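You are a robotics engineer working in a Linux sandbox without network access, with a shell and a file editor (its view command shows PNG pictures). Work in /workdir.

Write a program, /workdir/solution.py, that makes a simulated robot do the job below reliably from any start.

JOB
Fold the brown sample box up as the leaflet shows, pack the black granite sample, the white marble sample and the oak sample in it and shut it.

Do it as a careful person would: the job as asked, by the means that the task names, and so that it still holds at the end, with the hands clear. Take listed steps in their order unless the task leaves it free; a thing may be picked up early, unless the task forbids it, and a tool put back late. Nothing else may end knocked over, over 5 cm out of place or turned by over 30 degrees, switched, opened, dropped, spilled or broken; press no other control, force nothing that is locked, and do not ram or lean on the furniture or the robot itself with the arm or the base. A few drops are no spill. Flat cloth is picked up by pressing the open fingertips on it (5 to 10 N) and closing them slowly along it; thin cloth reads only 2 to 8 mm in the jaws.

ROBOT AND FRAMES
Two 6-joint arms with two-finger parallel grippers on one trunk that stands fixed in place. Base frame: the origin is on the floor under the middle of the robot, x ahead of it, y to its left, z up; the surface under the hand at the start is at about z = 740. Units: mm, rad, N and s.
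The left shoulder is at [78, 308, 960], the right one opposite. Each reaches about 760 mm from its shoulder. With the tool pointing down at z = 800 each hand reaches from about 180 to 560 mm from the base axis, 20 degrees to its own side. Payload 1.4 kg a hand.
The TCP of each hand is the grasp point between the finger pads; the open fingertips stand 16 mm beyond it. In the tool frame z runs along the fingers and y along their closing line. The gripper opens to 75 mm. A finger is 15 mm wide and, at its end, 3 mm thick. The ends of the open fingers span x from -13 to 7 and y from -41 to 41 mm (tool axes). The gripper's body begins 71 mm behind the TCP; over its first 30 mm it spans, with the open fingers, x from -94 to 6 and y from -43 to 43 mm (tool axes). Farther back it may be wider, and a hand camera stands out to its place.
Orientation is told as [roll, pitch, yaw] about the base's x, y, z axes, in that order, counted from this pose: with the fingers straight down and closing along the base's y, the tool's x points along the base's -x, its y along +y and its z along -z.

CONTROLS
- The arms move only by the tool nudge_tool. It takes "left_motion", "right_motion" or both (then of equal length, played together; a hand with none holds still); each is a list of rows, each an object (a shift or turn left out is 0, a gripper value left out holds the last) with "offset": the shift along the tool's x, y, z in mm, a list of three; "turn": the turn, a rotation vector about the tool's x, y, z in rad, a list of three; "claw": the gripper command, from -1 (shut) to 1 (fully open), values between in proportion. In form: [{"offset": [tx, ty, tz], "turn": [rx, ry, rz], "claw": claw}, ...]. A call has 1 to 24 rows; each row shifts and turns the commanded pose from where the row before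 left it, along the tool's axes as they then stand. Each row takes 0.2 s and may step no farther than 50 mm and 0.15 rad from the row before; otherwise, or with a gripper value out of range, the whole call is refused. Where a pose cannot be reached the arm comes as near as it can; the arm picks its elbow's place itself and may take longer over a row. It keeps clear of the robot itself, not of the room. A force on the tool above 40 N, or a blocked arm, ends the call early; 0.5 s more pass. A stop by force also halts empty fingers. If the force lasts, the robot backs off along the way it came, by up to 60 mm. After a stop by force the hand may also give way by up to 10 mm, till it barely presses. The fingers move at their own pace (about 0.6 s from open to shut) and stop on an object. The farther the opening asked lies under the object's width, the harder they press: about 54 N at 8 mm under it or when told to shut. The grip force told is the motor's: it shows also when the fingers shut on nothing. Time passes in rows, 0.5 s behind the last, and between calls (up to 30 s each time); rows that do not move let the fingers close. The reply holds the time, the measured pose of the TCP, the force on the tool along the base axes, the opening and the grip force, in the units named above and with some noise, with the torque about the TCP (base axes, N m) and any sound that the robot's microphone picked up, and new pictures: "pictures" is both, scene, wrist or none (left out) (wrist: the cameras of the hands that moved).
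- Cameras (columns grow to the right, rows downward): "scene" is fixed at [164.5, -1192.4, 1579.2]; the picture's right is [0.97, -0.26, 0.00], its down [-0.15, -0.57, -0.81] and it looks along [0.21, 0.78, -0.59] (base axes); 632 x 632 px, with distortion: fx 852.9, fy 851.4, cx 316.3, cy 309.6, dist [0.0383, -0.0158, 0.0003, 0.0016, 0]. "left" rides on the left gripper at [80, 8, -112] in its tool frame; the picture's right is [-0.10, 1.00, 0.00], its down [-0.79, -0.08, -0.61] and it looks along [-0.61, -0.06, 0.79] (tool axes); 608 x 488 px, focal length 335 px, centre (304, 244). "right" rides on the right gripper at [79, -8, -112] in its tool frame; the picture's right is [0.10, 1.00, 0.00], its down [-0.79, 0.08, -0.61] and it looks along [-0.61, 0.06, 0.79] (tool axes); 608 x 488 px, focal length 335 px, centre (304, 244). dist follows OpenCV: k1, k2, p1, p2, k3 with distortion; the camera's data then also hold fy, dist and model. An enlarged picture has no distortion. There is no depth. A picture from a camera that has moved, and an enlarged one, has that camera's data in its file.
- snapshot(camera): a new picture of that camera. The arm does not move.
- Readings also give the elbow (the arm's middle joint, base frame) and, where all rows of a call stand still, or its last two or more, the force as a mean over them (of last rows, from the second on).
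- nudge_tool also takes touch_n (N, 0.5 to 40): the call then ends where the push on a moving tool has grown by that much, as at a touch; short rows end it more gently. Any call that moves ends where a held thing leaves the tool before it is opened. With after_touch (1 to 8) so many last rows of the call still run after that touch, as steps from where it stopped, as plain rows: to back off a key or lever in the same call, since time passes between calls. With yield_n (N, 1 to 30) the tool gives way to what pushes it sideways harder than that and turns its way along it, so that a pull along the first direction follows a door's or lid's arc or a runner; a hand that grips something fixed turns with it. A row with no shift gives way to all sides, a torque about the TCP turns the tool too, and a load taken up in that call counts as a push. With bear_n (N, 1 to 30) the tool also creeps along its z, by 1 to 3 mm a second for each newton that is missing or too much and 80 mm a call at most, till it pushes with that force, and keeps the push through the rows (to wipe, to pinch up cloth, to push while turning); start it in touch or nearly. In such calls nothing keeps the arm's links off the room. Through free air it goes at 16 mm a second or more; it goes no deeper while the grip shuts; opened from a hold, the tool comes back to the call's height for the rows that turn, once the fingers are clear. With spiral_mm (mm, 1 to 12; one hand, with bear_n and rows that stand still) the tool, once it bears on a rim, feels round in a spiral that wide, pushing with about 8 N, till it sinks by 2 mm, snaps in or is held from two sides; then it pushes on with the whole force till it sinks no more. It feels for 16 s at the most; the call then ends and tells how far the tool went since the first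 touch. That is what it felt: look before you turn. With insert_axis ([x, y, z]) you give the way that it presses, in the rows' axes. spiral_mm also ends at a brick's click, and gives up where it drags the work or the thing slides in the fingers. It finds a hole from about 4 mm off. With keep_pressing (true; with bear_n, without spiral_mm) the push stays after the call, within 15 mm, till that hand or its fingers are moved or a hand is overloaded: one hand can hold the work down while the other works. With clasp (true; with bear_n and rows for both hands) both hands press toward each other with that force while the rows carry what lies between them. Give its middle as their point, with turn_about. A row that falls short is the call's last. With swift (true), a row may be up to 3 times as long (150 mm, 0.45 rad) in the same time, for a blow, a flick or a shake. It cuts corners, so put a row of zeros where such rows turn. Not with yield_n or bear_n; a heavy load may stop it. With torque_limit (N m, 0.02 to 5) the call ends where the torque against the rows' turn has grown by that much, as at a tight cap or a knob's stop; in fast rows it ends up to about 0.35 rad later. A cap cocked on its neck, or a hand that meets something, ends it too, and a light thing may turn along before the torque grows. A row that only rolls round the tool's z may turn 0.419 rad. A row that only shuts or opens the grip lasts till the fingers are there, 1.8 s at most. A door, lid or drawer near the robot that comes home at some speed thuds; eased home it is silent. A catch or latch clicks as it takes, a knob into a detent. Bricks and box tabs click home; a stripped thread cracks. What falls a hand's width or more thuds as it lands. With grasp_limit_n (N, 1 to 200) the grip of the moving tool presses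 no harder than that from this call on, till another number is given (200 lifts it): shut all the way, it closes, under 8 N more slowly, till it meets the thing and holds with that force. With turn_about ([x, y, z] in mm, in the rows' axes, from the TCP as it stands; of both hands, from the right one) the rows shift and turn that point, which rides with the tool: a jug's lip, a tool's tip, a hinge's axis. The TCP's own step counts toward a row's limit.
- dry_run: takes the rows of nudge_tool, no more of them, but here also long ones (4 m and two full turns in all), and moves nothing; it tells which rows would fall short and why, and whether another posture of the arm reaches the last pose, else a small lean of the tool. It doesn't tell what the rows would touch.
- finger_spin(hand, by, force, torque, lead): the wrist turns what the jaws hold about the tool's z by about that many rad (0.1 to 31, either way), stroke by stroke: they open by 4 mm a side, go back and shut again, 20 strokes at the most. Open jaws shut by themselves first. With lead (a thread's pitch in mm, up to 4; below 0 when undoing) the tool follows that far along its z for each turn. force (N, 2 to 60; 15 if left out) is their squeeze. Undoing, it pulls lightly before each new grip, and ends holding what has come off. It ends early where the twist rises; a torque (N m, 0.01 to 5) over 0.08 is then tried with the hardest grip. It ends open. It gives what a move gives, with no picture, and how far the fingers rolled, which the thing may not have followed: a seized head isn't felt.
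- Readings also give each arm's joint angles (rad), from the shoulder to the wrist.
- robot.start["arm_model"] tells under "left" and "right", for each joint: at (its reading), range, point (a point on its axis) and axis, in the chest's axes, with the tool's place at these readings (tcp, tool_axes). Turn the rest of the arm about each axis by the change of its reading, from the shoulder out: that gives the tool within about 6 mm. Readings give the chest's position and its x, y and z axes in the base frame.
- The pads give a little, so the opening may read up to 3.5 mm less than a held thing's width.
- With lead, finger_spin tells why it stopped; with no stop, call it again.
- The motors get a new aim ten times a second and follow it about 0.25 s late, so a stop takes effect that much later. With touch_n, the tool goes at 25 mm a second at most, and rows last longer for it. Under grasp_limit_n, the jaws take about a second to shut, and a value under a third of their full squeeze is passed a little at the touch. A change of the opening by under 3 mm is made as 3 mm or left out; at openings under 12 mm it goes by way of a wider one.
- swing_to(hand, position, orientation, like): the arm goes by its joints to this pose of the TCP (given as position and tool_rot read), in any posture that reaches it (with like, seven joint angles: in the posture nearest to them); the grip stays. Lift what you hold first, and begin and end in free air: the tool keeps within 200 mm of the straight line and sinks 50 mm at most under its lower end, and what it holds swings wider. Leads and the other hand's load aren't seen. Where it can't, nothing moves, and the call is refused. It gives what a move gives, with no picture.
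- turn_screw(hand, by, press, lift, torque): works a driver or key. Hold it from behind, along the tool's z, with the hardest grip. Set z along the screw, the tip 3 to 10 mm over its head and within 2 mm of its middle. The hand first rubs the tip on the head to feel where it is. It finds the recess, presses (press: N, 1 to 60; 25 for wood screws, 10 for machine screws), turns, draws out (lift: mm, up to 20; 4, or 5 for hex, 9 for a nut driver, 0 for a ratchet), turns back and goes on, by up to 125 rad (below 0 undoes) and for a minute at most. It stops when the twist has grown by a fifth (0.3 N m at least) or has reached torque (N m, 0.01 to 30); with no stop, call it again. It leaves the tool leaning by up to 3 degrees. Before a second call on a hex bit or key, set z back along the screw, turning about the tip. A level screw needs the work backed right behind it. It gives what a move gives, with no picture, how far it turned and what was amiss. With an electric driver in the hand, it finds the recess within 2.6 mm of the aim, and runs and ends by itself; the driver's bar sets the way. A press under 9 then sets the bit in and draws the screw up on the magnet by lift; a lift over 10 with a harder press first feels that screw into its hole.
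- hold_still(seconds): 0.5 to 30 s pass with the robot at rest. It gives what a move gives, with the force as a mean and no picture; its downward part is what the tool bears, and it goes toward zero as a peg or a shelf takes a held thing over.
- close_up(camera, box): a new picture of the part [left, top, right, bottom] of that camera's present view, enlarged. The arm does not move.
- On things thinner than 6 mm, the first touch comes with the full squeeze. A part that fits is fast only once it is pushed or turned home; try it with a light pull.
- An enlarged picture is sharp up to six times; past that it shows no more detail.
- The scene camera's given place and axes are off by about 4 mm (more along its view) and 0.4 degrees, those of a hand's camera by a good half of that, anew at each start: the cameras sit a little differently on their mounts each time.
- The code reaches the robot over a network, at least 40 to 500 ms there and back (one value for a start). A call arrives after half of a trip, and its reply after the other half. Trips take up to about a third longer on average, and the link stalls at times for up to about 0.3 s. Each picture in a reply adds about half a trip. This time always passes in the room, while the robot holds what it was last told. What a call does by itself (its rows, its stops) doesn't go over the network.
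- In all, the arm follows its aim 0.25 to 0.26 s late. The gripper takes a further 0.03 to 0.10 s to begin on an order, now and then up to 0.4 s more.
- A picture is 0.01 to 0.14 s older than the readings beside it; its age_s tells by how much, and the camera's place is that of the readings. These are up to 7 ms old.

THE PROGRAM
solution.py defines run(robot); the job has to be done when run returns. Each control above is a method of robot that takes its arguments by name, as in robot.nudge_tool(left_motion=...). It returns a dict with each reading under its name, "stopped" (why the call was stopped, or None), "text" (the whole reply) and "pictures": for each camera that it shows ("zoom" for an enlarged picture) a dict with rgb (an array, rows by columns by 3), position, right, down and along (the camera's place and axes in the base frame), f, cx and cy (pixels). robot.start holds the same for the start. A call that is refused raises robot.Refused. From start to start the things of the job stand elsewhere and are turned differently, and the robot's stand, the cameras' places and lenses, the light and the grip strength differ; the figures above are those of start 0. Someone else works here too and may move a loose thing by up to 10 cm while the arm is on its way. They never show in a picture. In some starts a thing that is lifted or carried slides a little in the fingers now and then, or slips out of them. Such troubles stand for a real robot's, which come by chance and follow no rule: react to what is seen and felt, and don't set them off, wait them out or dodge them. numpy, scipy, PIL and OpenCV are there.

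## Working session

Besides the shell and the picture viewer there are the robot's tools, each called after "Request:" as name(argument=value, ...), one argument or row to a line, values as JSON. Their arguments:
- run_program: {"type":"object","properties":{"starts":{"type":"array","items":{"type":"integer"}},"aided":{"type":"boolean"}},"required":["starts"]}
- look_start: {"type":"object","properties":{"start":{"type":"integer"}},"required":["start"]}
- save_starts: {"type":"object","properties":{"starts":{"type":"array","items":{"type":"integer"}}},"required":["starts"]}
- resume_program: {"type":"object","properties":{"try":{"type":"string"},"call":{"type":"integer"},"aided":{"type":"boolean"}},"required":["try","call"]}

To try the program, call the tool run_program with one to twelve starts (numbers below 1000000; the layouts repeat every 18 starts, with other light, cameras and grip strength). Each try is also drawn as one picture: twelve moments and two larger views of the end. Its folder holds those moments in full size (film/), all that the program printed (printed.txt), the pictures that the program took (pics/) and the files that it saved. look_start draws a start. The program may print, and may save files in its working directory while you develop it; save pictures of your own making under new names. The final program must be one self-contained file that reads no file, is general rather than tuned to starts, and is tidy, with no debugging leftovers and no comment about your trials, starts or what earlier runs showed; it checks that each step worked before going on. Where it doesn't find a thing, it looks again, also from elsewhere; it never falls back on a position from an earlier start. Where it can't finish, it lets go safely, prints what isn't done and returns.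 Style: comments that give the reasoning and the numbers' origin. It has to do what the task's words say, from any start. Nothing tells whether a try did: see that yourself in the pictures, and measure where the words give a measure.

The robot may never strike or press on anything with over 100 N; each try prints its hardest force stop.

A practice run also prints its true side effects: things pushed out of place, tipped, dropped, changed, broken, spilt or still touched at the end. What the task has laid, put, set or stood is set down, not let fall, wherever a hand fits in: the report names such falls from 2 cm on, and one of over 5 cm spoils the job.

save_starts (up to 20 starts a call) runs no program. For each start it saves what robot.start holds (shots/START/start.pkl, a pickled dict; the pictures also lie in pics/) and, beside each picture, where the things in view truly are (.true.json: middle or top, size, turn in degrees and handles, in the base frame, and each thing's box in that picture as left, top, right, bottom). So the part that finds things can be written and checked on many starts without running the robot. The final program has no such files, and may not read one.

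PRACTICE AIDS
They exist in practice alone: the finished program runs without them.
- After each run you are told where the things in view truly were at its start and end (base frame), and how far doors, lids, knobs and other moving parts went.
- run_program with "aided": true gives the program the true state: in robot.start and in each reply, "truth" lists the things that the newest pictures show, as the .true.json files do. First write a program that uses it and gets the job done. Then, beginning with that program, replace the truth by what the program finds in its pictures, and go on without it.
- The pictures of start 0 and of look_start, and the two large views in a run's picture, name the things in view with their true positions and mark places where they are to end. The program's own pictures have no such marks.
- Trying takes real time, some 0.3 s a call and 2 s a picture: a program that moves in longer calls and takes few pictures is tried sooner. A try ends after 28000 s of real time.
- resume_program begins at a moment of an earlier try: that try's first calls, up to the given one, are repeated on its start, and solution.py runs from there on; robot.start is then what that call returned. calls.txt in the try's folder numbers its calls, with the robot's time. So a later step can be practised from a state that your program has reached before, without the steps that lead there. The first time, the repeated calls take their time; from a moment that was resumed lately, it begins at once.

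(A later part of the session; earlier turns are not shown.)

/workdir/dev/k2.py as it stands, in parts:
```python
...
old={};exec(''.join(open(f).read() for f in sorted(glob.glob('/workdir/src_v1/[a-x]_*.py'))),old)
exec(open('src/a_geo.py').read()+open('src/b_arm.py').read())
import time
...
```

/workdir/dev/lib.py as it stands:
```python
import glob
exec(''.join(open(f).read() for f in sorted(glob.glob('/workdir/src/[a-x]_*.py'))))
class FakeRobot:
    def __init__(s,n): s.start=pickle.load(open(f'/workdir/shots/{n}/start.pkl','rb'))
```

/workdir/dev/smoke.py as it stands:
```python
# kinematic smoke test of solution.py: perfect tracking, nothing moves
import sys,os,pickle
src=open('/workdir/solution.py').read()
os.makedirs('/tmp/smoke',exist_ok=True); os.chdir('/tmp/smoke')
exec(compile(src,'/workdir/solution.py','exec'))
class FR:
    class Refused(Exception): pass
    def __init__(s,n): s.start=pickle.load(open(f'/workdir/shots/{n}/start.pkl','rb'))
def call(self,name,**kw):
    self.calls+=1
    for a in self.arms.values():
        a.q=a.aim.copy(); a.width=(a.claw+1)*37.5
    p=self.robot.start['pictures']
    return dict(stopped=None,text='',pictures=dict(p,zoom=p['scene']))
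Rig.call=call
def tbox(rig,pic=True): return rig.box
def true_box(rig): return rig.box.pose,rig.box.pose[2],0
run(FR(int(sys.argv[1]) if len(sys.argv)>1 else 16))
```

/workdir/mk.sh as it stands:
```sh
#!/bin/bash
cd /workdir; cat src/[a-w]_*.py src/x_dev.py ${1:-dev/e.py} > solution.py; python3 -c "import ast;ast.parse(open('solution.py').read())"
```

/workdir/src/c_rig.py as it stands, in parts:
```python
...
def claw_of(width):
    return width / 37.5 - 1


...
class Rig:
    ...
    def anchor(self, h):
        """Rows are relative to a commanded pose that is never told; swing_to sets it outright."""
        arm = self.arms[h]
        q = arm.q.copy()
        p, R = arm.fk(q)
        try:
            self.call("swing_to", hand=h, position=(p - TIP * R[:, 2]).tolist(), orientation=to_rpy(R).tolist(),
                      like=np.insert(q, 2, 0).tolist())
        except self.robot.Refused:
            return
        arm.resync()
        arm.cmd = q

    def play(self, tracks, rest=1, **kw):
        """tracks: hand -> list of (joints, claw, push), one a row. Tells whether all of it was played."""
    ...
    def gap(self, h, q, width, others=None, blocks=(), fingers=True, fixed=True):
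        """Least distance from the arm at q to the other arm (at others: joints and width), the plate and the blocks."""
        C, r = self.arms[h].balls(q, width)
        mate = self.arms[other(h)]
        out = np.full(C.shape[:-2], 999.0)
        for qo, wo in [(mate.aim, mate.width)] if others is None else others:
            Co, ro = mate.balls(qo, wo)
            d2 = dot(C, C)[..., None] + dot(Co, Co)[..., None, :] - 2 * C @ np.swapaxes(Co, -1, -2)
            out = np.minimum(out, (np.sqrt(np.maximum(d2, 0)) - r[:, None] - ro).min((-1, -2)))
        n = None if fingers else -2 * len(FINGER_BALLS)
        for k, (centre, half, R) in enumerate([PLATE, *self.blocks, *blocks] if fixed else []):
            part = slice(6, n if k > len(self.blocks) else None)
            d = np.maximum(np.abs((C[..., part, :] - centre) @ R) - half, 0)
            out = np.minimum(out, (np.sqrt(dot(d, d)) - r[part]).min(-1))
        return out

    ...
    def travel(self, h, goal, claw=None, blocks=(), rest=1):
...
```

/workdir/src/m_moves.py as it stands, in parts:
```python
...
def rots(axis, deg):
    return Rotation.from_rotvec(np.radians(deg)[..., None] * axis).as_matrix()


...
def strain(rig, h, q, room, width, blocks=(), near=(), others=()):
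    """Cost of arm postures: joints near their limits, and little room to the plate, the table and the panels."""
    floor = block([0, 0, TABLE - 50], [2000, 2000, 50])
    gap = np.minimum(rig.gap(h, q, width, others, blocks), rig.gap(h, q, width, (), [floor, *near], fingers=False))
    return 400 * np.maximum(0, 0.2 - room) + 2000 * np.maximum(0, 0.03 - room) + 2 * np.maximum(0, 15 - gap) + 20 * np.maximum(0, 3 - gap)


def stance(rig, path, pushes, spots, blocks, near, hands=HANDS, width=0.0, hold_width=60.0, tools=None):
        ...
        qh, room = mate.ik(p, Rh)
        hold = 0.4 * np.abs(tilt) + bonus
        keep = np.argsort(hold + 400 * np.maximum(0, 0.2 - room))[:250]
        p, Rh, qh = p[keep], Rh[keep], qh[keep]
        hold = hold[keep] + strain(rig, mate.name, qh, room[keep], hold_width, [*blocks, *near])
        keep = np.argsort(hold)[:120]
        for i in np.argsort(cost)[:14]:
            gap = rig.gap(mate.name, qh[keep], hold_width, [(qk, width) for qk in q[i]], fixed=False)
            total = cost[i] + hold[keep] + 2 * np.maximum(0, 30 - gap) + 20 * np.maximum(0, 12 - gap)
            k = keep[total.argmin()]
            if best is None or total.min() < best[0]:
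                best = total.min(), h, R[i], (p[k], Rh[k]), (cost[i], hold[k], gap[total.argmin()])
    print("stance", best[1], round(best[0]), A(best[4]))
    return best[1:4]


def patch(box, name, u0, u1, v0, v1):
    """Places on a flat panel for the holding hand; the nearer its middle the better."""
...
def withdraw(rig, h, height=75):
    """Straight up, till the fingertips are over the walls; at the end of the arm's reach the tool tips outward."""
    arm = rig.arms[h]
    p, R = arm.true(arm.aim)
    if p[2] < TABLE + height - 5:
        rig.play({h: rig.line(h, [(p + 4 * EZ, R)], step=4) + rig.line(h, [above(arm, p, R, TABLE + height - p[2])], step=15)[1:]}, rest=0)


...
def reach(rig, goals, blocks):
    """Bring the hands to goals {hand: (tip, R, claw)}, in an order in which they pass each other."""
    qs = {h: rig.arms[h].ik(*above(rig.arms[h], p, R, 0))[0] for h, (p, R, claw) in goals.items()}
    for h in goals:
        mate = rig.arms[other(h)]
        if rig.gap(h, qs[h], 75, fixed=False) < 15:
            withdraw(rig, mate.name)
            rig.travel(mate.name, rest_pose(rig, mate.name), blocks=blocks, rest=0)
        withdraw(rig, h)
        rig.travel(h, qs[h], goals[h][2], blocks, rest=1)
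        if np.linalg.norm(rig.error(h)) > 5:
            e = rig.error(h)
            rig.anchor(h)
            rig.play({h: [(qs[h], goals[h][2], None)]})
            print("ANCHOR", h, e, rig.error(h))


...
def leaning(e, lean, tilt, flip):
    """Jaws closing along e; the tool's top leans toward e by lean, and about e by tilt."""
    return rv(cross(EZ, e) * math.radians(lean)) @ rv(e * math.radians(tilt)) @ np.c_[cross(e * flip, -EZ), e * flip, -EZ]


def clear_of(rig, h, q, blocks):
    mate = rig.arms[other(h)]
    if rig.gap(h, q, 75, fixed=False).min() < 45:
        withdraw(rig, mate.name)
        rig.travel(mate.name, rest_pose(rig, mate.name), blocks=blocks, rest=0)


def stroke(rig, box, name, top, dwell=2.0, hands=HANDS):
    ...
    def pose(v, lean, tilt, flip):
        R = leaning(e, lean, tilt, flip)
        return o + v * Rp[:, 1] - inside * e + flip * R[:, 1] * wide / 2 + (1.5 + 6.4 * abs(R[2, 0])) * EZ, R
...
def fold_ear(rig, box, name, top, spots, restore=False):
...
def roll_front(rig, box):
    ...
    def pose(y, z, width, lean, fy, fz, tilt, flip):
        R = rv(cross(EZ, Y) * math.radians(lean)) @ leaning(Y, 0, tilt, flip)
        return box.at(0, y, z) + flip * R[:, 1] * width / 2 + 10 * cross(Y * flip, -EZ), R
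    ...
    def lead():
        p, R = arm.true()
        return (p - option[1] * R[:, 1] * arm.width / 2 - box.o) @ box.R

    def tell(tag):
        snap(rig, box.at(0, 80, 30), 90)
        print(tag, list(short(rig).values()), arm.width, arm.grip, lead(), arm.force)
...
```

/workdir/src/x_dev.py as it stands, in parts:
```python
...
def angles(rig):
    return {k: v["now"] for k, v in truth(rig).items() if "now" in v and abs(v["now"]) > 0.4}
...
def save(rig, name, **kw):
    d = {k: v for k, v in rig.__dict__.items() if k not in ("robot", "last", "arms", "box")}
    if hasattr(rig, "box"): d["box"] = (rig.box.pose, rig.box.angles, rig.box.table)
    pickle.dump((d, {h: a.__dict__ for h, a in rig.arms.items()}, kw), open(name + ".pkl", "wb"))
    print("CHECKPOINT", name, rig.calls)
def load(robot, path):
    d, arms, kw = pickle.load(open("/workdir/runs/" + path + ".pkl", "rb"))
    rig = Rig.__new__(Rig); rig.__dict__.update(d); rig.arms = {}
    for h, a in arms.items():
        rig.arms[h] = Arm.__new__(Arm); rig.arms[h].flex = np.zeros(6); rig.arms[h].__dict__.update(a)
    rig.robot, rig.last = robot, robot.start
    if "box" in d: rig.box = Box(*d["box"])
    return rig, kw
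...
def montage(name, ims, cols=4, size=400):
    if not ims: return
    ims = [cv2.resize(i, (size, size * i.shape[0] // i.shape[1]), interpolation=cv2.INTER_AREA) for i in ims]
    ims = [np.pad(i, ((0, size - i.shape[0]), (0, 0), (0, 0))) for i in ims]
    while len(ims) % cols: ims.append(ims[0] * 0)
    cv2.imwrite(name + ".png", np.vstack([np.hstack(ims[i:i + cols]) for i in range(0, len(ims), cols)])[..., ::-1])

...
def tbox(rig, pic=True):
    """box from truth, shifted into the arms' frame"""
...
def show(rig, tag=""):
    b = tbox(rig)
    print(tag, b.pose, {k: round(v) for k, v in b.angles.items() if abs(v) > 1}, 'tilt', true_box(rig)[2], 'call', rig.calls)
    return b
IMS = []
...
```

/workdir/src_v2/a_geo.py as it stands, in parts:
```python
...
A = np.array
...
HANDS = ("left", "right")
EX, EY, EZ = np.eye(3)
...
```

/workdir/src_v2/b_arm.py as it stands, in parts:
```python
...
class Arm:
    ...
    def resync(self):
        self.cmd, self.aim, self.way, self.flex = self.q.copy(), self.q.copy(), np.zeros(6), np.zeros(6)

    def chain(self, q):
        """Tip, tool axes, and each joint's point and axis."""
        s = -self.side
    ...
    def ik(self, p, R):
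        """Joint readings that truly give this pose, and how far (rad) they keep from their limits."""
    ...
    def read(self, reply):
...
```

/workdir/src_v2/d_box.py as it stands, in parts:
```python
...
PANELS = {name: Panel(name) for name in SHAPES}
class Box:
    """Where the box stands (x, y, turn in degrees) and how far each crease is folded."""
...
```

```bash
cd /workdir && python3 - <<'E'
import re
s=open('src/c_rig.py').read()
s=s.replace("- r[:, None] - ro).min((-1, -2)))","- r[:, None] - ro).min((-1, -2)) - 20)")
s=s.replace("""        arm.resync()
        arm.cmd = q
""","""        arm.resync()
        arm.cmd, arm.synced = q, True
""")
open('src/c_rig.py','w').write(s)
s=open('src/b_arm.py').read()
s=s.replace("""np.zeros(6), np.zeros(6)

    def chain""","""np.zeros(6), np.zeros(6)
        self.synced = False

    def chain""")
open('src/b_arm.py','w').write(s)
s=open('src/x_dev.py').read()
s=s.replace("rig.arms[h].flex = np.zeros(6);","rig.arms[h].flex = np.zeros(6); rig.arms[h].synced = False;")
open('src/x_dev.py','w').write(s)
s=open('src/m_moves.py').read()
s=s.replace("""        withdraw(rig, h)
        rig.travel(h, qs[h], goals[h][2], blocks, rest=1)""","""        withdraw(rig, h)
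        if not rig.arms[h].synced:
            rig.anchor(h)
        rig.travel(h, qs[h], goals[h][2], blocks, rest=1)""")
s=s.replace("fixed=False).min() < 45","fixed=False).min() < 25").replace("2 * np.maximum(0, 30 - gap) + 20 * np.maximum(0, 12 - gap)","0.5 * np.maximum(0, 40 - gap) + 20 * np.maximum(0, 10 - gap)")
open('src/m_moves.py','w').write(s)
E
cat > dev/e.py <<'E'
import time
def run(robot):
    rig,kw=load(robot,'045_start16/b')
    t=time.time()
    for name in ('far back ear','near back ear','far front ear','near front ear'):
        box=rig.box
        fold_ear(rig,box,name,158,patch(box,'front',-20,80,-50,50) if 'back' in name else patch(box,'lid',0,120,-60,60),'front' in name)
        tbox(rig)
    show(rig)
    save(rig,'c')
    stroke(rig,rig.box,'top',90)
    for h in HANDS: withdraw(rig,h)
    show(rig)
    save(rig,'d')
    print(time.time()-t,time.process_time())
E
./mk.sh && python3 dev/smoke.py 2>&1 | tail -20
```

```text
stance right 3 [ 0.8  1.8 40.3]
 swept far back ear {} [-0.9  1.  -0.3]
stance right 3 [ 0.3  2.3 43.4]
 swept near back ear {} [-0.6  0.7 -0.1]
stance left 0 [ 0.   0.4 59. ]
 swept far front ear {} [ 0.2  0.8 -0.5]
stance left 40 [39.1  0.6 64.5]
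 swept near front ear {} [ 0.4  0.5 -0.2]
 [390.4 -28.7  14.6] {'flap': 31, 'far side': 81, 'near side': 82} tilt 0 call 200
CHECKPOINT c 200
REACH right [336.9 144.9 739.5] [ 57.9  86.   12.7  78.2 101.   44.9]
REACH right [336.9 144.9 765. ] [ 57.9  78.4  25.6  71.8 101.1  44.9]
top r 9 (0, -10, 1, -44) w75 g0 u-13 l-4 a[]|w0 g0 u22 l-4 a[]| -0.0 [0. 0. 0.]
 [390.4 -28.7  14.6] {'flap': 31, 'far side': 81, 'near side': 82} tilt 0 call 208
CHECKPOINT d 208
1.6829090118408203 2.269625371
```

```bash
cd /workdir && awk '/^# y and z of the leading/,/^def choose/' runs/048_start16/solution.py; cut -c1-200 runs/048_start16/printed.txt | tail -22
```

```text
# y and z of the leading fingertip, opening, outward lean
ROLL_PATH = A([(188, 5, 0, 38, 0, 0), (170, 7, 0, 38, -1, 0), (164, 25, 0, 38, -.5, 1), (154, 45, 0, 38, -.7, 1), (136, 65, 40, 30, -1, .7), (111, 79, 60, 20, -1, 0),
               (84, 83, 60, 10, -1, 0), (60, 79, 60, 0, -1, -.5), (47, 66, 55, 0, 0, -2.5), (43, 50, 50, 0, 0, -4)], float)


def roll_front(rig, box):
    Y = box.R[:, 1]

    def pose(y, z, width, lean, fy, fz, tilt, flip):
        R = rv(cross(EZ, Y) * math.radians(lean)) @ leaning(Y, 0, tilt, flip)
        return box.at(0, y, z) + flip * R[:, 1] * width / 2 + 10 * cross(Y * flip, -EZ), R
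    options = [(tilt, flip) for tilt in range(-30, 31, 5) for flip in (1, -1)]
    few = ROLL_PATH[::2]
    Rs = A([[pose(*k, *o)[1] for k in few] for o in options])
    h, R, (ph, Rh) = stance(rig, [pose(*k, 0, 1)[0] for k in few], None, patch(box, "base", -55, -20, -40, 40),
                            [], box.blocks(["inner"]), width=55, tools=(Rs, A([0.5 * abs(t) for t, f in options])))
    option = options[np.abs(Rs - R).sum((1, 2, 3)).argmin()]
    arm = rig.arms[h]
    first, R = pose(*ROLL_PATH[0], *option)
    reach(rig, {other(h): (ph + 60 * EZ, Rh, claw_of(60)), h: (first + 55 * EZ, R, -1)}, box.blocks())
    hold_down(rig, other(h), ph, Rh)
    rig.go(h, first + 2 * EZ, R, step=15)
    for a, b in zip(ROLL_PATH[:-1], ROLL_PATH[1:]):
        ks = np.linspace(a, b, 4)[1:]
        rig.play({h: [(arm.ik(*pose(*k, *option))[0], claw_of(k[2]), box.R @ [0, *k[4:]]) for k in ks]}, rest=0, **({'grasp_limit_n': 8} if b[1] < 30 and b[0] < 80 else {}))
        if b[0] > 70: continue
        snap(rig, box.at(0, 80, 30), 90)
        print(b, list(short(rig).values()), rig.error(h) @ box.R, arm.width, arm.grip)
    def lead():
        p, R = arm.true()
        return (p - option[1] * R[:, 1] * arm.width / 2 - box.o) @ box.R

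    def tell(tag):
        snap(rig, box.at(0, 80, 30), 90)
        print(tag, list(short(rig).values()), arm.width, arm.grip, lead(), arm.force)
    for f in (7, 10, 13, 16, 18, 18, 18):
        z = lead()[2] - 6
        if z < 26:
            break
        y = 78 - math.sqrt(38 ** 2 - (57 - z) ** 2)
        rig.play({h: [(arm.ik(*pose(y, z, 50, 0, 0, 0, *option))[0], claw_of(50), f * (-EZ + (57 - z) / 60 * Y))]}, rest=4)
        tell(f)
    for g, f in ((12, 8), (25, 10), (200, 5), (8, 14), (200, 5)):
        z = max(8, lead()[2] - 8)
        rig.play({h: [(arm.ik(*pose(72, z, 11, 0, 0, 0, *option))[0], -1, -f * EZ)]}, rest=6, grasp_limit_n=g)
        tell((g, f))
    rig.play({h: [(arm.aim, claw_of(30), None)]}, rest=2, grasp_limit_n=200)
    withdraw(rig, h)
    withdraw(rig, other(h))
    snap(rig, box.at(0, 80, 30), 90)


def choose(rig, options, poses, cost, width, blocks=(), near=(), hands=HANDS):
stance left 4 [ 0.   3.7 29.7]
ANCHOR left [-1.8  3.6 -4.4] [0.4 1.5 1.3]
[60.  79.  60.   0.  -1.  -0.5] [89, 8, 42, 79, 89, 73, 76, 89, 74] [ 0.1 -3.   0.6] 60.2 0.0
[47.  66.  55.   0.   0.  -2.5] [91, 10, 56, 79, 92, 73, 77, 92, 74] [0.2 2.  3.3] 54.0 0.0
[43. 50. 50.  0.  0. -4.] [91, 9, 78, 79, 92, 73, 78, 92, 74] [-0.2  4.3  6.5] 49.5 0.0
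7 [91, 10, 86, 79, 92, 73, 79, 92, 74] 49.5 0.0 [-10.3  47.2  51.6] [-3.8  4.7  7. ]
10 [91, 10, 95, 80, 91, 73, 80, 91, 74] 49.5 0.1 [-10.3  48.1  45.8] [ 1.1 -1.3 13.1]
13 [91, 12, 103, 81, 91, 73, 81, 91, 74] 49.8 0.9 [-10.8  50.6  40.3] [ 1.  -1.5 16.8]
16 [90, 18, 108, 83, 90, 73, 83, 90, 74] 50.0 2.0 [-12.6  56.   33.3] [ 1.7 -4.3 18.8]
18 [89, 26, 112, 84, 89, 73, 84, 89, 74] 50.5 3.8 [-12.4  60.3  28.5] [ 2.1 -8.3 14.2]
(12, 8) [90, 21, 119, 85, 90, 73, 85, 90, 74] 34.0 7.9 [-9.1 52.5  6.9] [-3.2  0.5  2.2]
(25, 10) [90, 26, 123, 86, 90, 73, 86, 90, 74] 28.5 21.1 [-9.1 56.3  2.3] [ 2.3 -1.1 12. ]
(200, 5) [90, 30, 126, 87, 90, 73, 87, 90, 74] 24.2 42.8 [-10.1  59.3   2.3] [ 2.6 -2.4  3.3]
(8, 14) [90, 31, 125, 87, 90, 73, 87, 90, 74] 24.2 10.6 [-10.2  59.2   2.2] [ 2.9 -2.3 15.1]
(200, 5) [90, 34, 125, 87, 90, 73, 87, 90, 74] 22.0 46.9 [-10.8  60.7   2.8] [ 1.9 -1.  -2.1]
 [394.4 -12.7  13.7] {'front': 52, 'top': 16, 'inner': 74, 'flap': 31, 'far side': 82, 'far front ear': 81, 'far back ear': 73, 'near side': 82, 'near front ear': 82, 'near back ear': 74} tilt 0 call 
CHECKPOINT e 264
143.02942848205566 1.258524668
```

```bash
cd /workdir && python3 - <<'E'
s=open('src/m_moves.py').read()
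a=s.index("ROLL_PATH = A(");b=s.index("def roll_front")
s=s[:a]+"""ROLL_PATH = A([(188, 5, 0, 38, 0, 0), (170, 7, 0, 38, -1, 0), (164, 25, 0, 38, -.5, 1), (154, 45, 0, 38, -.7, 1), (136, 65, 40, 30, -1, .7), (111, 79, 60, 20, -1, 0),
               (84, 83, 60, 10, -1, 0), (62, 78, 60, 0, -1, -.5), (50, 65, 55, 0, 0, -1.5), (47, 49, 50, 0, 0, -2), (50, 36, 46, 0, 1, -2.5), (58, 26, 36, 0, 2, -2)], float)


"""+s[b:]
a=s.index("    for f in (7, 10, 13, 16, 18, 18, 18):");b=s.index("    rig.play({h: [(arm.aim, claw_of(30), None)]}, rest=2, grasp_limit_n=200)")
s=s[:a]+"""    for f in (5, 8, 11, 14):
        z = lead()[2] - 6
        if z < 24:
            break
        y = np.interp(z, [25, 45], [58, 48])
        rig.play({h: [(arm.ik(*pose(y, z, 40, 0, 0, 0, *option))[0], claw_of(40), f * (-EZ + max(0, 45 - z) / 60 * Y))]}, rest=4)
        tell(f)
    for g, f in ((6, 2), (15, 4), (30, 4)):
        z = max(16, lead()[2] - 6)
        rig.play({h: [(arm.ik(*pose(72, z, 11, 0, 0, 0, *option))[0], -1, -f * EZ)]}, rest=6, grasp_limit_n=g)
        tell((g, f))
"""+s[b:]
s=s.replace('patch(box, "base", -55, -20, -40, 40)','patch(box, "base", -60, -20, -20, 20)')
open('src/m_moves.py','w').write(s)
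E
cat > dev/e.py <<'E'
import time
def run(robot):
    rig,kw=load(robot,'045_start16/b')
    t=time.time()
    for name in ('far back ear','near back ear','far front ear','near front ear'):
        box=rig.box
        fold_ear(rig,box,name,158,patch(box,'front',-20,80,-50,50) if 'back' in name else patch(box,'lid',0,120,-60,60),'front' in name)
        tbox(rig)
    show(rig)
    save(rig,'c')
    for k in range(2):
        stroke(rig,rig.box,'top',90,hands=('left',))
        b=show(rig)
        if b.angles['top']+b.angles['inner']>9: break
    for h in HANDS: withdraw(rig,h)
    save(rig,'d')
    if b.angles['top']+b.angles['inner']>9:
        roll_front(rig,rig.box)
        show(rig)
        save(rig,'e')
    montage('m',IMS)
    print(time.time()-t,time.process_time())
E
./mk.sh && python3 dev/smoke.py 2>&1 | tail -8
```

```text
 [390.4 -28.7  14.6] {'flap': 31, 'far side': 81, 'near side': 82} tilt 0 call 200
CHECKPOINT c 200
top l 22 (0, -25, 1, -44) w75 g0 u-13 l-4 a[]|w0 g0 u19 l-4 a[]| -0.0 [0. 0. 0.]
 [390.4 -28.7  14.6] {'flap': 31, 'far side': 81, 'near side': 82} tilt 0 call 207
top l 22 (0, -25, 1, -44) w75 g0 u-13 l-4 a[]|w0 g0 u19 l-4 a[]| -0.0 [0. 0. 0.]
 [390.4 -28.7  14.6] {'flap': 31, 'far side': 81, 'near side': 82} tilt 0 call 211
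CHECKPOINT d 212
1.7382655143737793 2.259596209
```

```bash
cd /workdir && sed -i "s/,hands=('left',))/)/" dev/e.py && ./mk.sh
```

```text
(no output)
```

Request:
resume_program(
  try="045_start16",
  call=152,
  aided=true,
)

```text
start 16: the program ran to its end; ended at 525 s after 108 calls; force stops 0; side effects: none; picture: runs/051_start16/film.png
truly, at the start (base frame, mm): brown sample box middle [401.0, -45.0, 741.0], turned -164.0 degrees; black granite sample middle [381.0, 309.0, 762.0], turned -100.0 degrees; brown sample box inside top [402.0, -46.0, 743.0], turned -164.0 degrees; white marble sample middle [464.0, 290.0, 762.0], turned -107.0 degrees; oak sample middle [547.0, 270.0, 762.0], turned -101.0 degrees; sample board middle [464.0, 290.0, 746.0], turned -103.0 degrees; brown sample box right front ear middle [261.0, 27.0, 741.0], turned to -0.0 degrees (shut 90.0, open 0.0); brown sample box right side middle [291.0, -76.0, 741.0], turned to 0.0 degrees (shut 90.0, open 0.0); brown sample box inner wall middle [358.0, 108.0, 741.0], turned to 0.0 degrees (shut 90.0, open 0.0); brown sample box front wall middle [373.0, 57.0, 741.0], turned to -0.0 degrees (shut 90.0, open 0.0); brown sample box wall top middle [365.0, 82.0, 741.0], turned to -0.0 degrees (shut 90.0, open 0.0); brown sample box left front ear middle [483.0, 90.0, 741.0], turned to -0.0 degrees (shut 90.0, open 0.0); brown sample box right back ear middle [319.0, -177.0, 741.0], turned to 0.0 degrees (shut 90.0, open 0.0); brown sample box back wall middle [430.0, -146.0, 741.0], turned to -0.0 degrees (shut 90.0, open 0.0); brown sample box left side middle [512.0, -13.0, 741.0], turned to 0.0 degrees (shut 90.0, open 0.0); brown sample box right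 lid wing middle [357.0, -274.0, 741.0], turned to 0.0 degrees (shut 90.0, open 0.0)
truly, at the end (base frame, mm): brown sample box middle [389.0, -20.0, 742.0], turned -168.0 degrees; black granite sample middle [381.0, 309.0, 762.0], turned -100.0 degrees; brown sample box inside top [389.0, -22.0, 743.0], turned -168.0 degrees; oak sample middle [547.0, 270.0, 762.0], turned -101.0 degrees; brown sample box inner wall middle [370.0, 70.0, 797.0], turned to 68.8 degrees (shut 90.0, open 0.0); brown sample box wall top middle [365.0, 89.0, 782.0], turned to 29.5 degrees (shut 90.0, open 0.0); brown sample box front wall middle [369.0, 74.0, 760.0], turned to 51.7 degrees (shut 90.0, open 0.0); brown sample box left back ear middle [473.0, -84.0, 769.0], turned to 85.1 degrees (shut 90.0, open 0.0); brown sample box right front ear middle [308.0, 45.0, 769.0], turned to 84.5 degrees (shut 90.0, open 0.0); brown sample box left front ear middle [437.0, 72.0, 769.0], turned to 88.0 degrees (shut 90.0, open 0.0); brown sample box back wall middle [411.0, -123.0, 741.0], turned to -0.0 degrees (shut 90.0, open 0.0); brown sample box right back ear middle [339.0, -112.0, 768.0], turned to 86.2 degrees (shut 90.0, open 0.0); brown sample box left side middle [482.0, 0.0, 765.0], turned to 81.5 degrees (shut 90.0, open 0.0); brown sample box right side middle [297.0, -40.0, 765.0], turned to 82.7 degrees (shut 90.0, open 0.0); brown sample box lid middle [432.0, -220.0, 741.0], turned to -0.0 degrees (shut 90.0, open 0.0); brown sample box left lid wing middle [536.0, -201.0, 742.0], turned to 0.1 degrees (shut 90.0, open 0.0)
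truly, parts that move: brown sample box right front ear turns from 90 (shut) to 0 (open) degrees: -0 at the start, -0 to 151.4 on the way, 84.5 at the end; brown sample box right side turns from 90 (shut) to 0 (open) degrees: 0 at the start, 0 to 87.7 on the way, 82.7 at the end; brown sample box inner wall turns from 90 (shut) to 0 (open) degrees: 0 at the start, 0 to 122.9 on the way, 68.8 at the end; brown sample box front wall turns from 90 (shut) to 0 (open) degrees: -0 at the start, -0.1 to 91.4 on the way, 51.7 at the end; brown sample box wall top turns from 90 (shut) to 0 (open) degrees: -0 at the start, -0 to 58.2 on the way, 29.5 at the end; brown sample box left front ear turns from 90 (shut) to 0 (open) degrees: -0 at the start, -0.9 to 157.4 on the way, 88 at the end; brown sample box right back ear turns from 90 (shut) to 0 (open) degrees: 0 at the start, 0 to 154.4 on the way, 86.2 at the end; brown sample box back wall turns from 90 (shut) to 0 (open) degrees: -0 at the start, -0.4 to 0.9 on the way, -0 at the end
ht 3 [ 0.3  2.3 43.4]
 swept near back ear {'far side': 76, 'far back ear': 85, 'near side': 78, 'near back ear': 154} [-1.  -0.7  0.3]
stance left 0 [ 0.   0.4 59.4]
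 swept far front ear {'flap': 31, 'far side': 73, 'far front ear': 157, 'far back ear': 85, 'near back ear': 86} [1.1 0.9 1.9]
stance left 35 [34.2  0.6 65.8]
 swept near front ear {'flap': 31, 'far back ear': 85, 'near side': 77, 'near front ear': 151, 'near back ear': 86} [-0.1  1.4 -0.6]
 [390.4 -28.7  14.6] {'flap': 31, 'far side': 82, 'far front ear': 88, 'far back ear': 85, 'near side': 83, 'near front ear': 84, 'near back ear': 86} tilt 0 call 205
CHECKPOINT c 205
ANCHOR right [-5.1  2.6  1.6] [-2.  -0.4  1.9]
top r 17 (15, -10, 1, -44) w75 g0 u-12 l-4 a[]|w50 g7 u4 l-2 a[]|w46 g5 u3 l46 a[22, 30]| 8.0 [ 1. 12. -1.]
 [391.4 -16.7  13.7] {'top': 8, 'inner': 9, 'flap': 31, 'far side': 82, 'far front ear': 88, 'far back ear': 85, 'near side': 83, 'near front ear': 84, 'near back ear': 86} tilt 0 call 216
CHECKPOINT d 217
stance left 19 [ 0.   5.1 12.4]
ANCHOR left [-3.8  2.7 -3.3] [ 0.1  1.8 -0.5]
[84. 83. 60. 10. -1.  0.] [74, 20, 20, 82, 88, 85, 82, 86, 86] [-1.1 -1.7  1. ] 60.5 0.1
[62.  78.  60.   0.  -1.  -0.5] [91, 20, 20, 82, 92, 85, 82, 92, 86] [-1.1 -2.7  2.1] 60.5 0.1
[50.  65.  55.   0.   0.  -1.5] [91, 29, 27, 81, 95, 85, 82, 95, 86] [0.1 4.2 5.6] 54.0 0.0
[47. 49. 50.  0.  0. -2.] [91, 47, 33, 82, 98, 85, 82, 98, 86] [-0.5  2.5  8.3] 51.0 0.1
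[50.  36.  46.   0.   1.  -2.5] [91, 46, 51, 83, 96, 85, 83, 96, 86] [ 0.9 -0.1 12.8] 45.5 0.1
[58. 26. 36.  0.  2. -2.] [91, 47, 75, 84, 94, 85, 84, 94, 86] [-0.1 -3.4 11.2] 37.2 0.8
5 [90, 47, 77, 84, 92, 85, 85, 92, 86] 40.5 0.6 [-11.   53.3  38.3] [-3.7  2.   2.5]
8 [89, 48, 78, 84, 91, 85, 84, 91, 86] 40.5 0.7 [-10.2  54.6  38.4] [-2.6  0.5  4.3]
11 [88, 48, 87, 85, 90, 85, 85, 90, 86] 40.5 1.1 [-10.1  57.2  35. ] [-0.8  0.4  8.4]
14 [89, 46, 106, 86, 89, 85, 86, 89, 86] 41.0 2.7 [-10.2  56.9   6.8] [ 0.7 -5.9  4.5]
(6, 2) [89, 46, 109, 86, 90, 85, 86, 90, 86] 27.0 4.8 [-10.4  58.2   4.7] [-0.3 -2.9  0.7]
(15, 4) [90, 51, 123, 87, 90, 85, 87, 90, 86] 13.2 9.4 [-10.8  69.8   3.6] [ 1.8 -2.   1.7]
(30, 4) [91, 58, 121, 88, 90, 85, 88, 90, 86] 8.5 29.6 [-10.9  74.4   3.5] [-2.4  0.5  1.3]
 [391.4 -16.7  12.9] {'front': 52, 'top': 30, 'inner': 69, 'flap': 31, 'far side': 82, 'far front ear': 88, 'far back ear': 85, 'near side': 83, 'near front ear': 84, 'near back ear': 86} tilt 0 call 260
CHECKPOINT e 260
427.5529763698578 3.397035096
```

View /workdir/runs/051_start16/m.png

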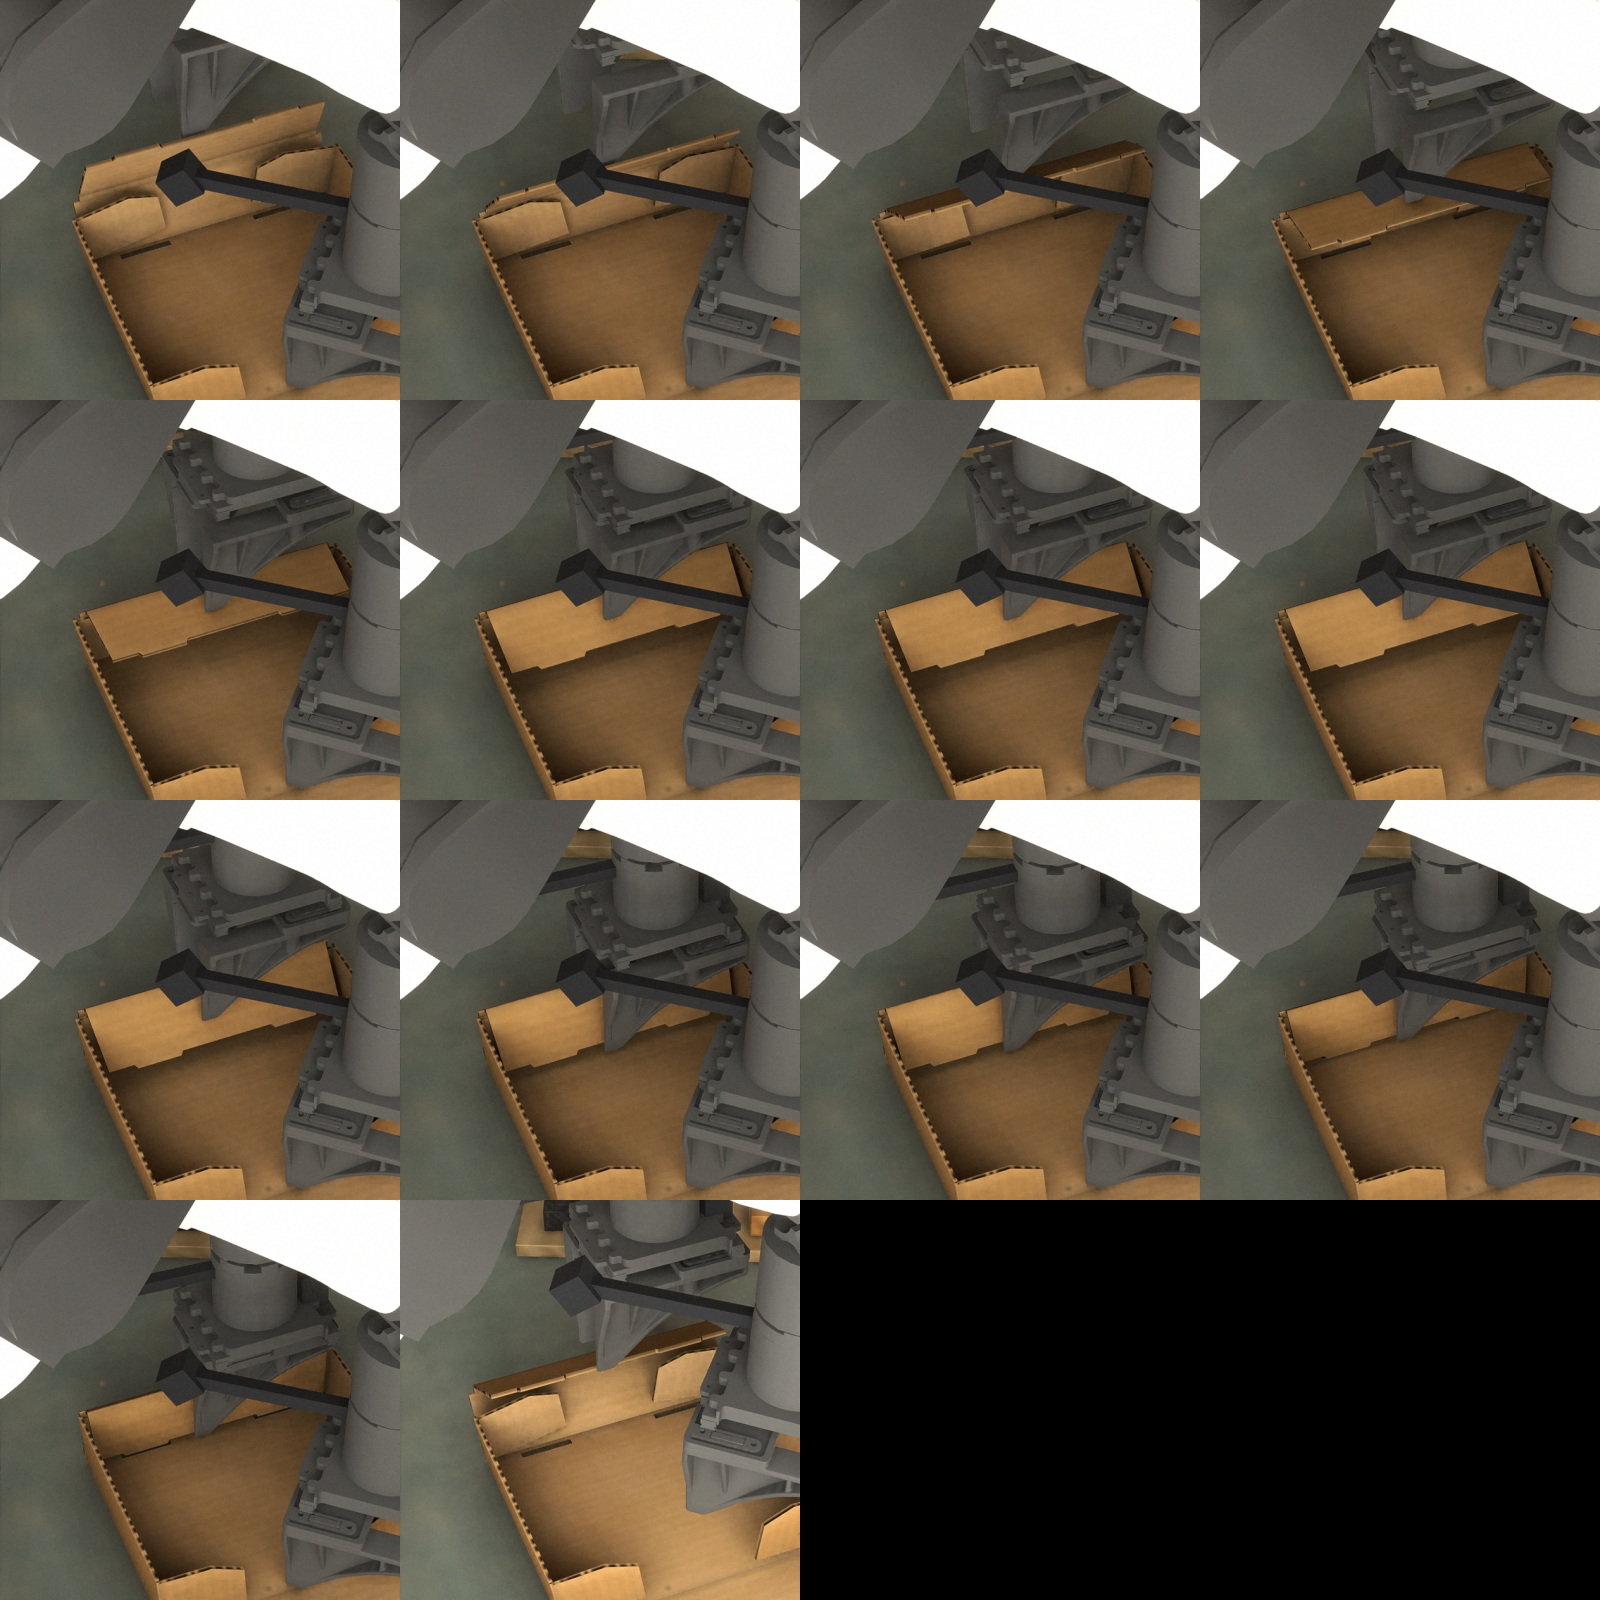

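```bash
cd /workdir
cat dev/r2.py; python3 - <<'E'
import cv2,glob,numpy as np
ims=[cv2.resize(cv2.imread(glob.glob(f'/workdir/shots/{n}/pics/*scene.png')[0]),(316,316),interpolation=cv2.INTER_AREA) for n in range(18)]
for n,i in enumerate(ims): cv2.putText(i,str(n),(5,25),0,0.9,(0,255,255),2)
cv2.imwrite('/tmp/all.png',np.vstack([np.hstack(ims[i:i+6]) for i in (0,6,12)]))
E
```

```text
exec(open('dev/lib.py').read())
ims=[]
xs=np.arange(780,120,-2.4); ys=np.arange(460,-620,-2.4)
P=np.stack([*np.meshgrid(xs,ys,indexing='ij'),np.full((len(xs),len(ys)),740.)],-1)
for s in range(18):
    st=FakeRobot(s).start; cam=Cam(st['pictures']['scene'])
    uv=cam.project(P).astype(np.float32)-0.5
    im=cv2.remap(cam.rgb,uv[...,0],uv[...,1],cv2.INTER_LINEAR)
    for x in range(200,800,100): cv2.line(im,(0,int((780-x)/2.4)),(999,int((780-x)/2.4)),(255,0,0) if x==500 else (255,255,0),1)
    for y in range(-600,500,200): cv2.line(im,(int((460-y)/2.4),0),(int((460-y)/2.4),999),(255,0,0) if y==0 else (255,255,0),1)
    cv2.putText(im,str(s),(400,25),0,0.8,(0,255,255),2)
    ims.append(im)
ims+= [im*0]*2
cv2.imwrite('dev/rect.png',np.vstack([np.hstack(ims[i:i+4]) for i in range(0,20,4)])[...,::-1])
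```

View /tmp/all.png

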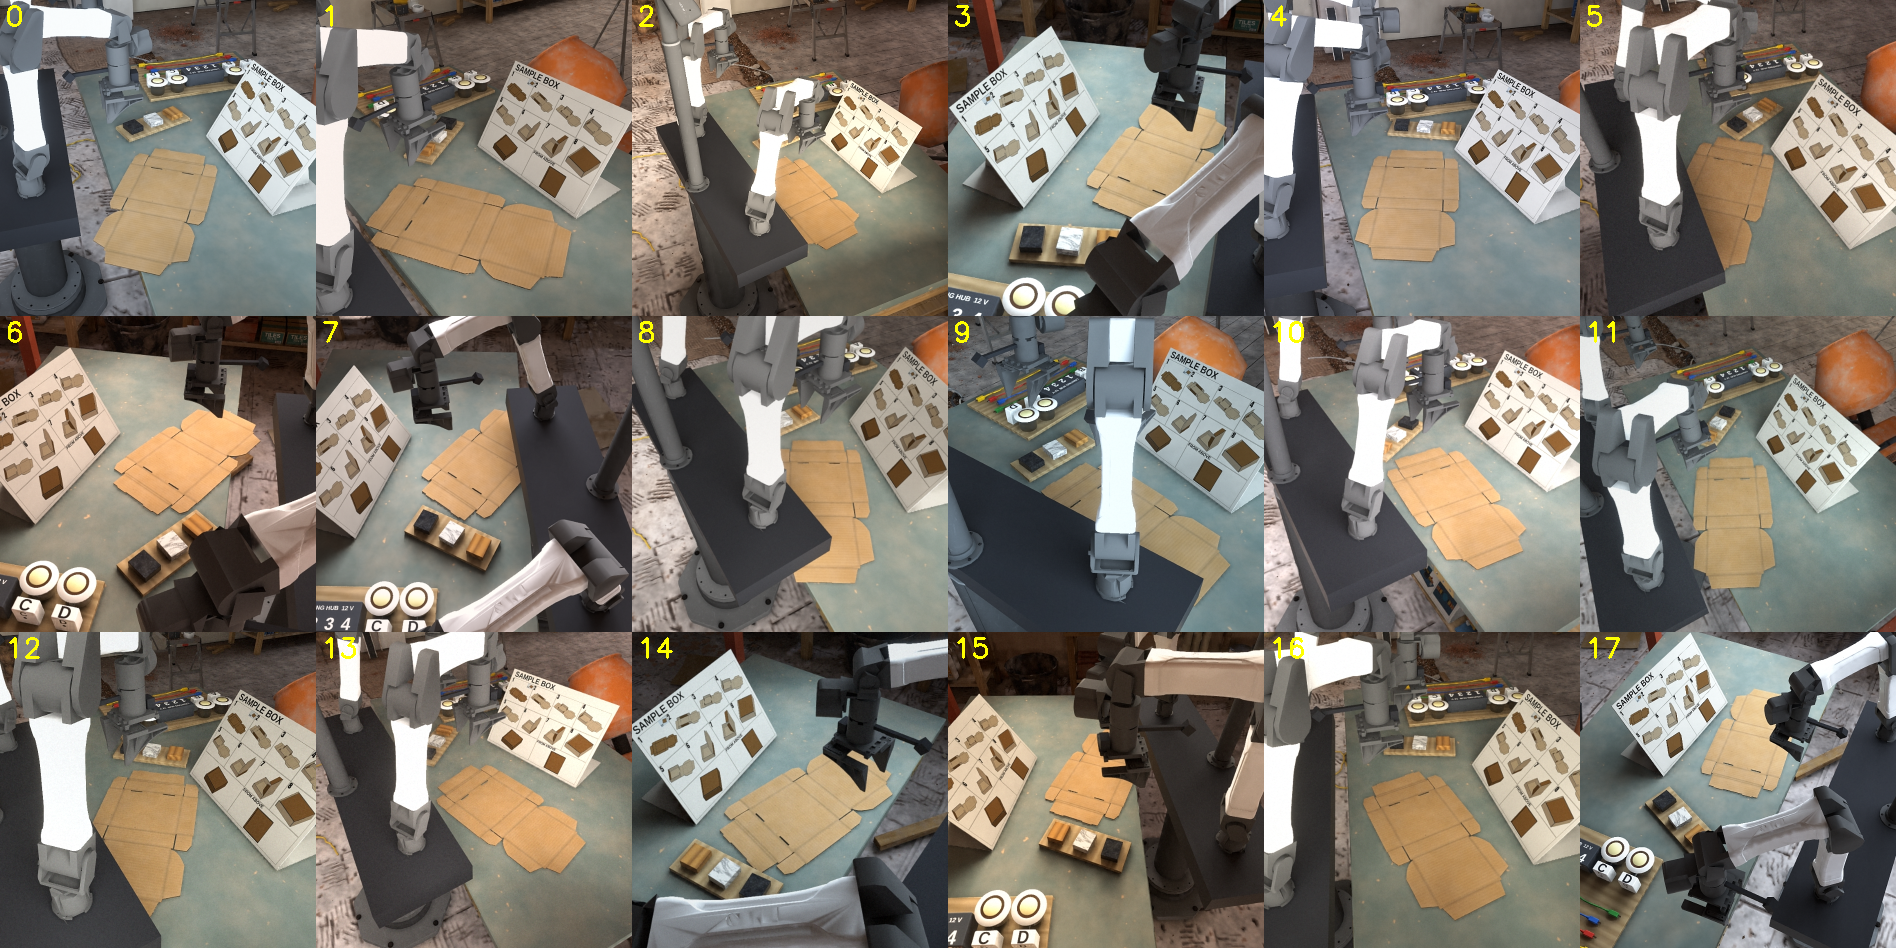

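```bash
cd /workdir && cat > dev/p1.py <<'E'
exec(open('dev/lib.py').read())
import time
rig=Rig(FakeRobot(16))
def table(name):
    box=Box([0,0,0]); o,Rp=box.frames[name]; e=Rp[:,0]
    L=PANELS[name].length+(name=='top')*46
    opts=[(v,t,f) for v in (-25,0,25) for t in (-10,0,10) for f in (1,-1)]
    P=[];Rs=[]
    for v,t,f in opts:
        row=[leaning(e,l,t,f) for l in (4,-42)]
        Rs.append(row); P.append([o+v*Rp[:,1]-20*e+f*R[:,1]*w/2+2*EZ for R,w in zip(row,(72,50))])
    return A(P),A(Rs),A([0.1*abs(v)+0.9*abs(t) for v,t,f in opts])
xs=np.arange(240,481,20); ys=np.arange(200,-301,-50); ths=np.arange(-90,91,15)
G=np.stack(np.meshgrid(xs,ys,ths,indexing='ij'),-1).reshape(-1,3).astype(float)
Rb=rots(EZ,G[:,2]); ob=G*[1,1,0]
res={}
t=time.time()
for name in ('far side','near side','top','far wing','near wing','flap'):
    P,R,own=table(name)
    p=np.einsum('bij,okj->boki',Rb,P)+ob[:,None,None]; Rw=np.einsum('bij,okjl->bokil',Rb,R)
    best=np.full(len(G),1e9)
    for h in HANDS:
        q,room=rig.arms[h].ik(p,Rw)
        c=own+400*np.maximum(0,0.2-room).max(-1)
        idx=np.nonzero(c<25)
        c2=np.full(c.shape,1e9); c2[idx]=own[idx[1]]+strain(rig,h,q[idx],room[idx],72).max(-1)
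        best=np.minimum(best,c2.min(1))
    res[name]=best.reshape(len(xs),len(ys),len(ths))
print(time.time()-t)
for group in (('far side','near side','top'),('far wing','near wing','flap')):
    print(group,'bits 1,2,4; cols y',ys)
    print('     ',' '.join('%-11d'%t for t in ths))
    for i in range(len(xs))[::-1]:
        print(xs[i],' ',' '.join(''.join('.1234567'[sum((res[n][i,j,k]<13)<<b for b,n in enumerate(group))] for j in range(len(ys))) for k in range(len(ths))))
E
python3 dev/p1.py
```

```text
2.0597896575927734
('far side', 'near side', 'top') bits 1,2,4; cols y [ 200  150  100   50    0  -50 -100 -150 -200 -250 -300]
      -90         -75         -60         -45         -30         -15         0           15          30          45          60          75          90         
480   333...33333 33...333333 3...3333333 544.2333333 44444.21155 44444...554 4444...4444 544...44444 552..444455 33336444557 33337444773 3333...3333 333...33333
460   3332.133333 331.1333333 31..3333337 55467333737 54446733355 44444..5555 5444..44544 554..444455 77336444555 73377645557 33377445777 33331.57777 3331.233333
440   3333.333333 733.1333333 75513333377 55477733777 54467733777 54444415555 55544.55555 555..444555 77337644557 77377745577 73377555777 33335477777 7733.337777
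420   7733.337777 773.3333377 77573333777 75577737777 55467777777 55544737777 55544.55555 7777.455557 77737645577 77377755777 77777757777 77377477777 7773.377777
400   7773.377777 77753333777 77577333777 77577777777 75777777777 55557777777 77554557777 77773555577 77737775777 77777757777 77777757777 77777577777 7777.777777
380   77733377777 77753377777 77577737777 77777777777 75777777777 77577777777 77755577777 77777757777 77737775777 77737777777 77777757777 77773577777 33333333333
360   77773777777 77757777777 77777777777 77577777777 77777777777 77777777777 77777777777 77777777777 77777777777 77737757777 77737777777 33333133333 33333333333
340   77777777777 77777777777 77757777777 77577777777 77777777777 77755777777 55555555555 77771577777 77737777777 77737757777 33333133333 33333333333 33333333333
320   77777777777 77777777777 77757777777 77557777777 55577777777 55555555555 55555555555 55555555555 77733755555 33333557733 33333133333 33333333333 33333333333
300   77777777777 77757777777 77557777777 55557777777 55555555555 55555555555 55555555555 55551555555 11111555555 33333111111 33333113333 33333133333 33333333333
280   77777777777 77757777777 55555777777 55555555555 55555555555 55555555555 55555555555 55551555555 11111111111 11111111111 33331111111 33333133333 33333333333
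260   77777777777 55555777777 55555555555 55555555555 55555555555 55555555555 55555555555 11111551111 11111111111 11111111111 11111111111 33331111111 33333333333
240   77777777777 44444555555 44555555555 55555555555 55555555555 45555555555 55551555554 11111111..1 11111111111 11111111111 1111111.... 1111....... 33333333333
('far wing', 'near wing', 'flap') bits 1,2,4; cols y [ 200  150  100   50    0  -50 -100 -150 -200 -250 -300]
      -90         -75         -60         -45         -30         -15         0           15          30          45          60          75          90         
480   33333333333 33133333333 55333333333 77737777777 77777777775 41155755554 ..444444444 ..4444444.. ........... ........... ........... ........... ...........
460   33313233333 33133333333 11133333333 57737777777 77777777775 73777775555 ..455555554 ..4444444.. ........... ........... ........... ........... ...........
440   ........... 11111111111 11111111111 55333333377 77377777777 73777777555 .5555555555 .444444454. ...4444.... ........... ........... ........... ...........
420   ........... ........... 11111111111 11111111155 77377777777 77777777777 .4555555555 .4444455544 .4444444... ........... ........... ........... ...........
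400   ........... ........... ........... 11111111155 55155555555 77777777777 45577777775 44444555555 .44444544.. ........... ........... ........... ...........
380   ........... ........... ........... .1111111155 51111111555 51555555577 55777777777 44455557555 44444555551 ........... ..........2 .........22 .........23
360   ........... ........... ........... ..........1 11111111555 55555555577 57777777777 54555577777 64444555577 2..44545133 32......233 3.......233 1.......233
340   ........... ........... ........... ........... 11111111555 51555555557 55555555777 77555777777 76445557777 32444555777 33.....1733 31.....2333 31.....2333
320   ........... ........... ........... ........... .........15 51555555555 55555555777 77577777777 77455777777 37645557777 331...57773 33.....3333 33.....3333
300   ........... ........... ........... ........... ..........1 51111114555 55555555557 77777777777 77655777777 77745577777 333.4457777 331...37733 331...23333
280   ........... ........... ........... ........... ..........1 1111111.115 55555555557 55777777777 77777777777 77755577777 33344577777 333...37773 333...33333
260   ........... ........... ........... ........... ........... ........115 55555555557 55555555577 77777777777 77775777777 33755577777 3331.577777 777...77777
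240   ........... ........... ........... ........... ........... ..........5 51555445557 55555555577 77777777777 77777777777 77775777777 73334777777 7773.377777
```

```bash
cd /workdir && python3 dev/r2.py
```

```text
(no output)
```

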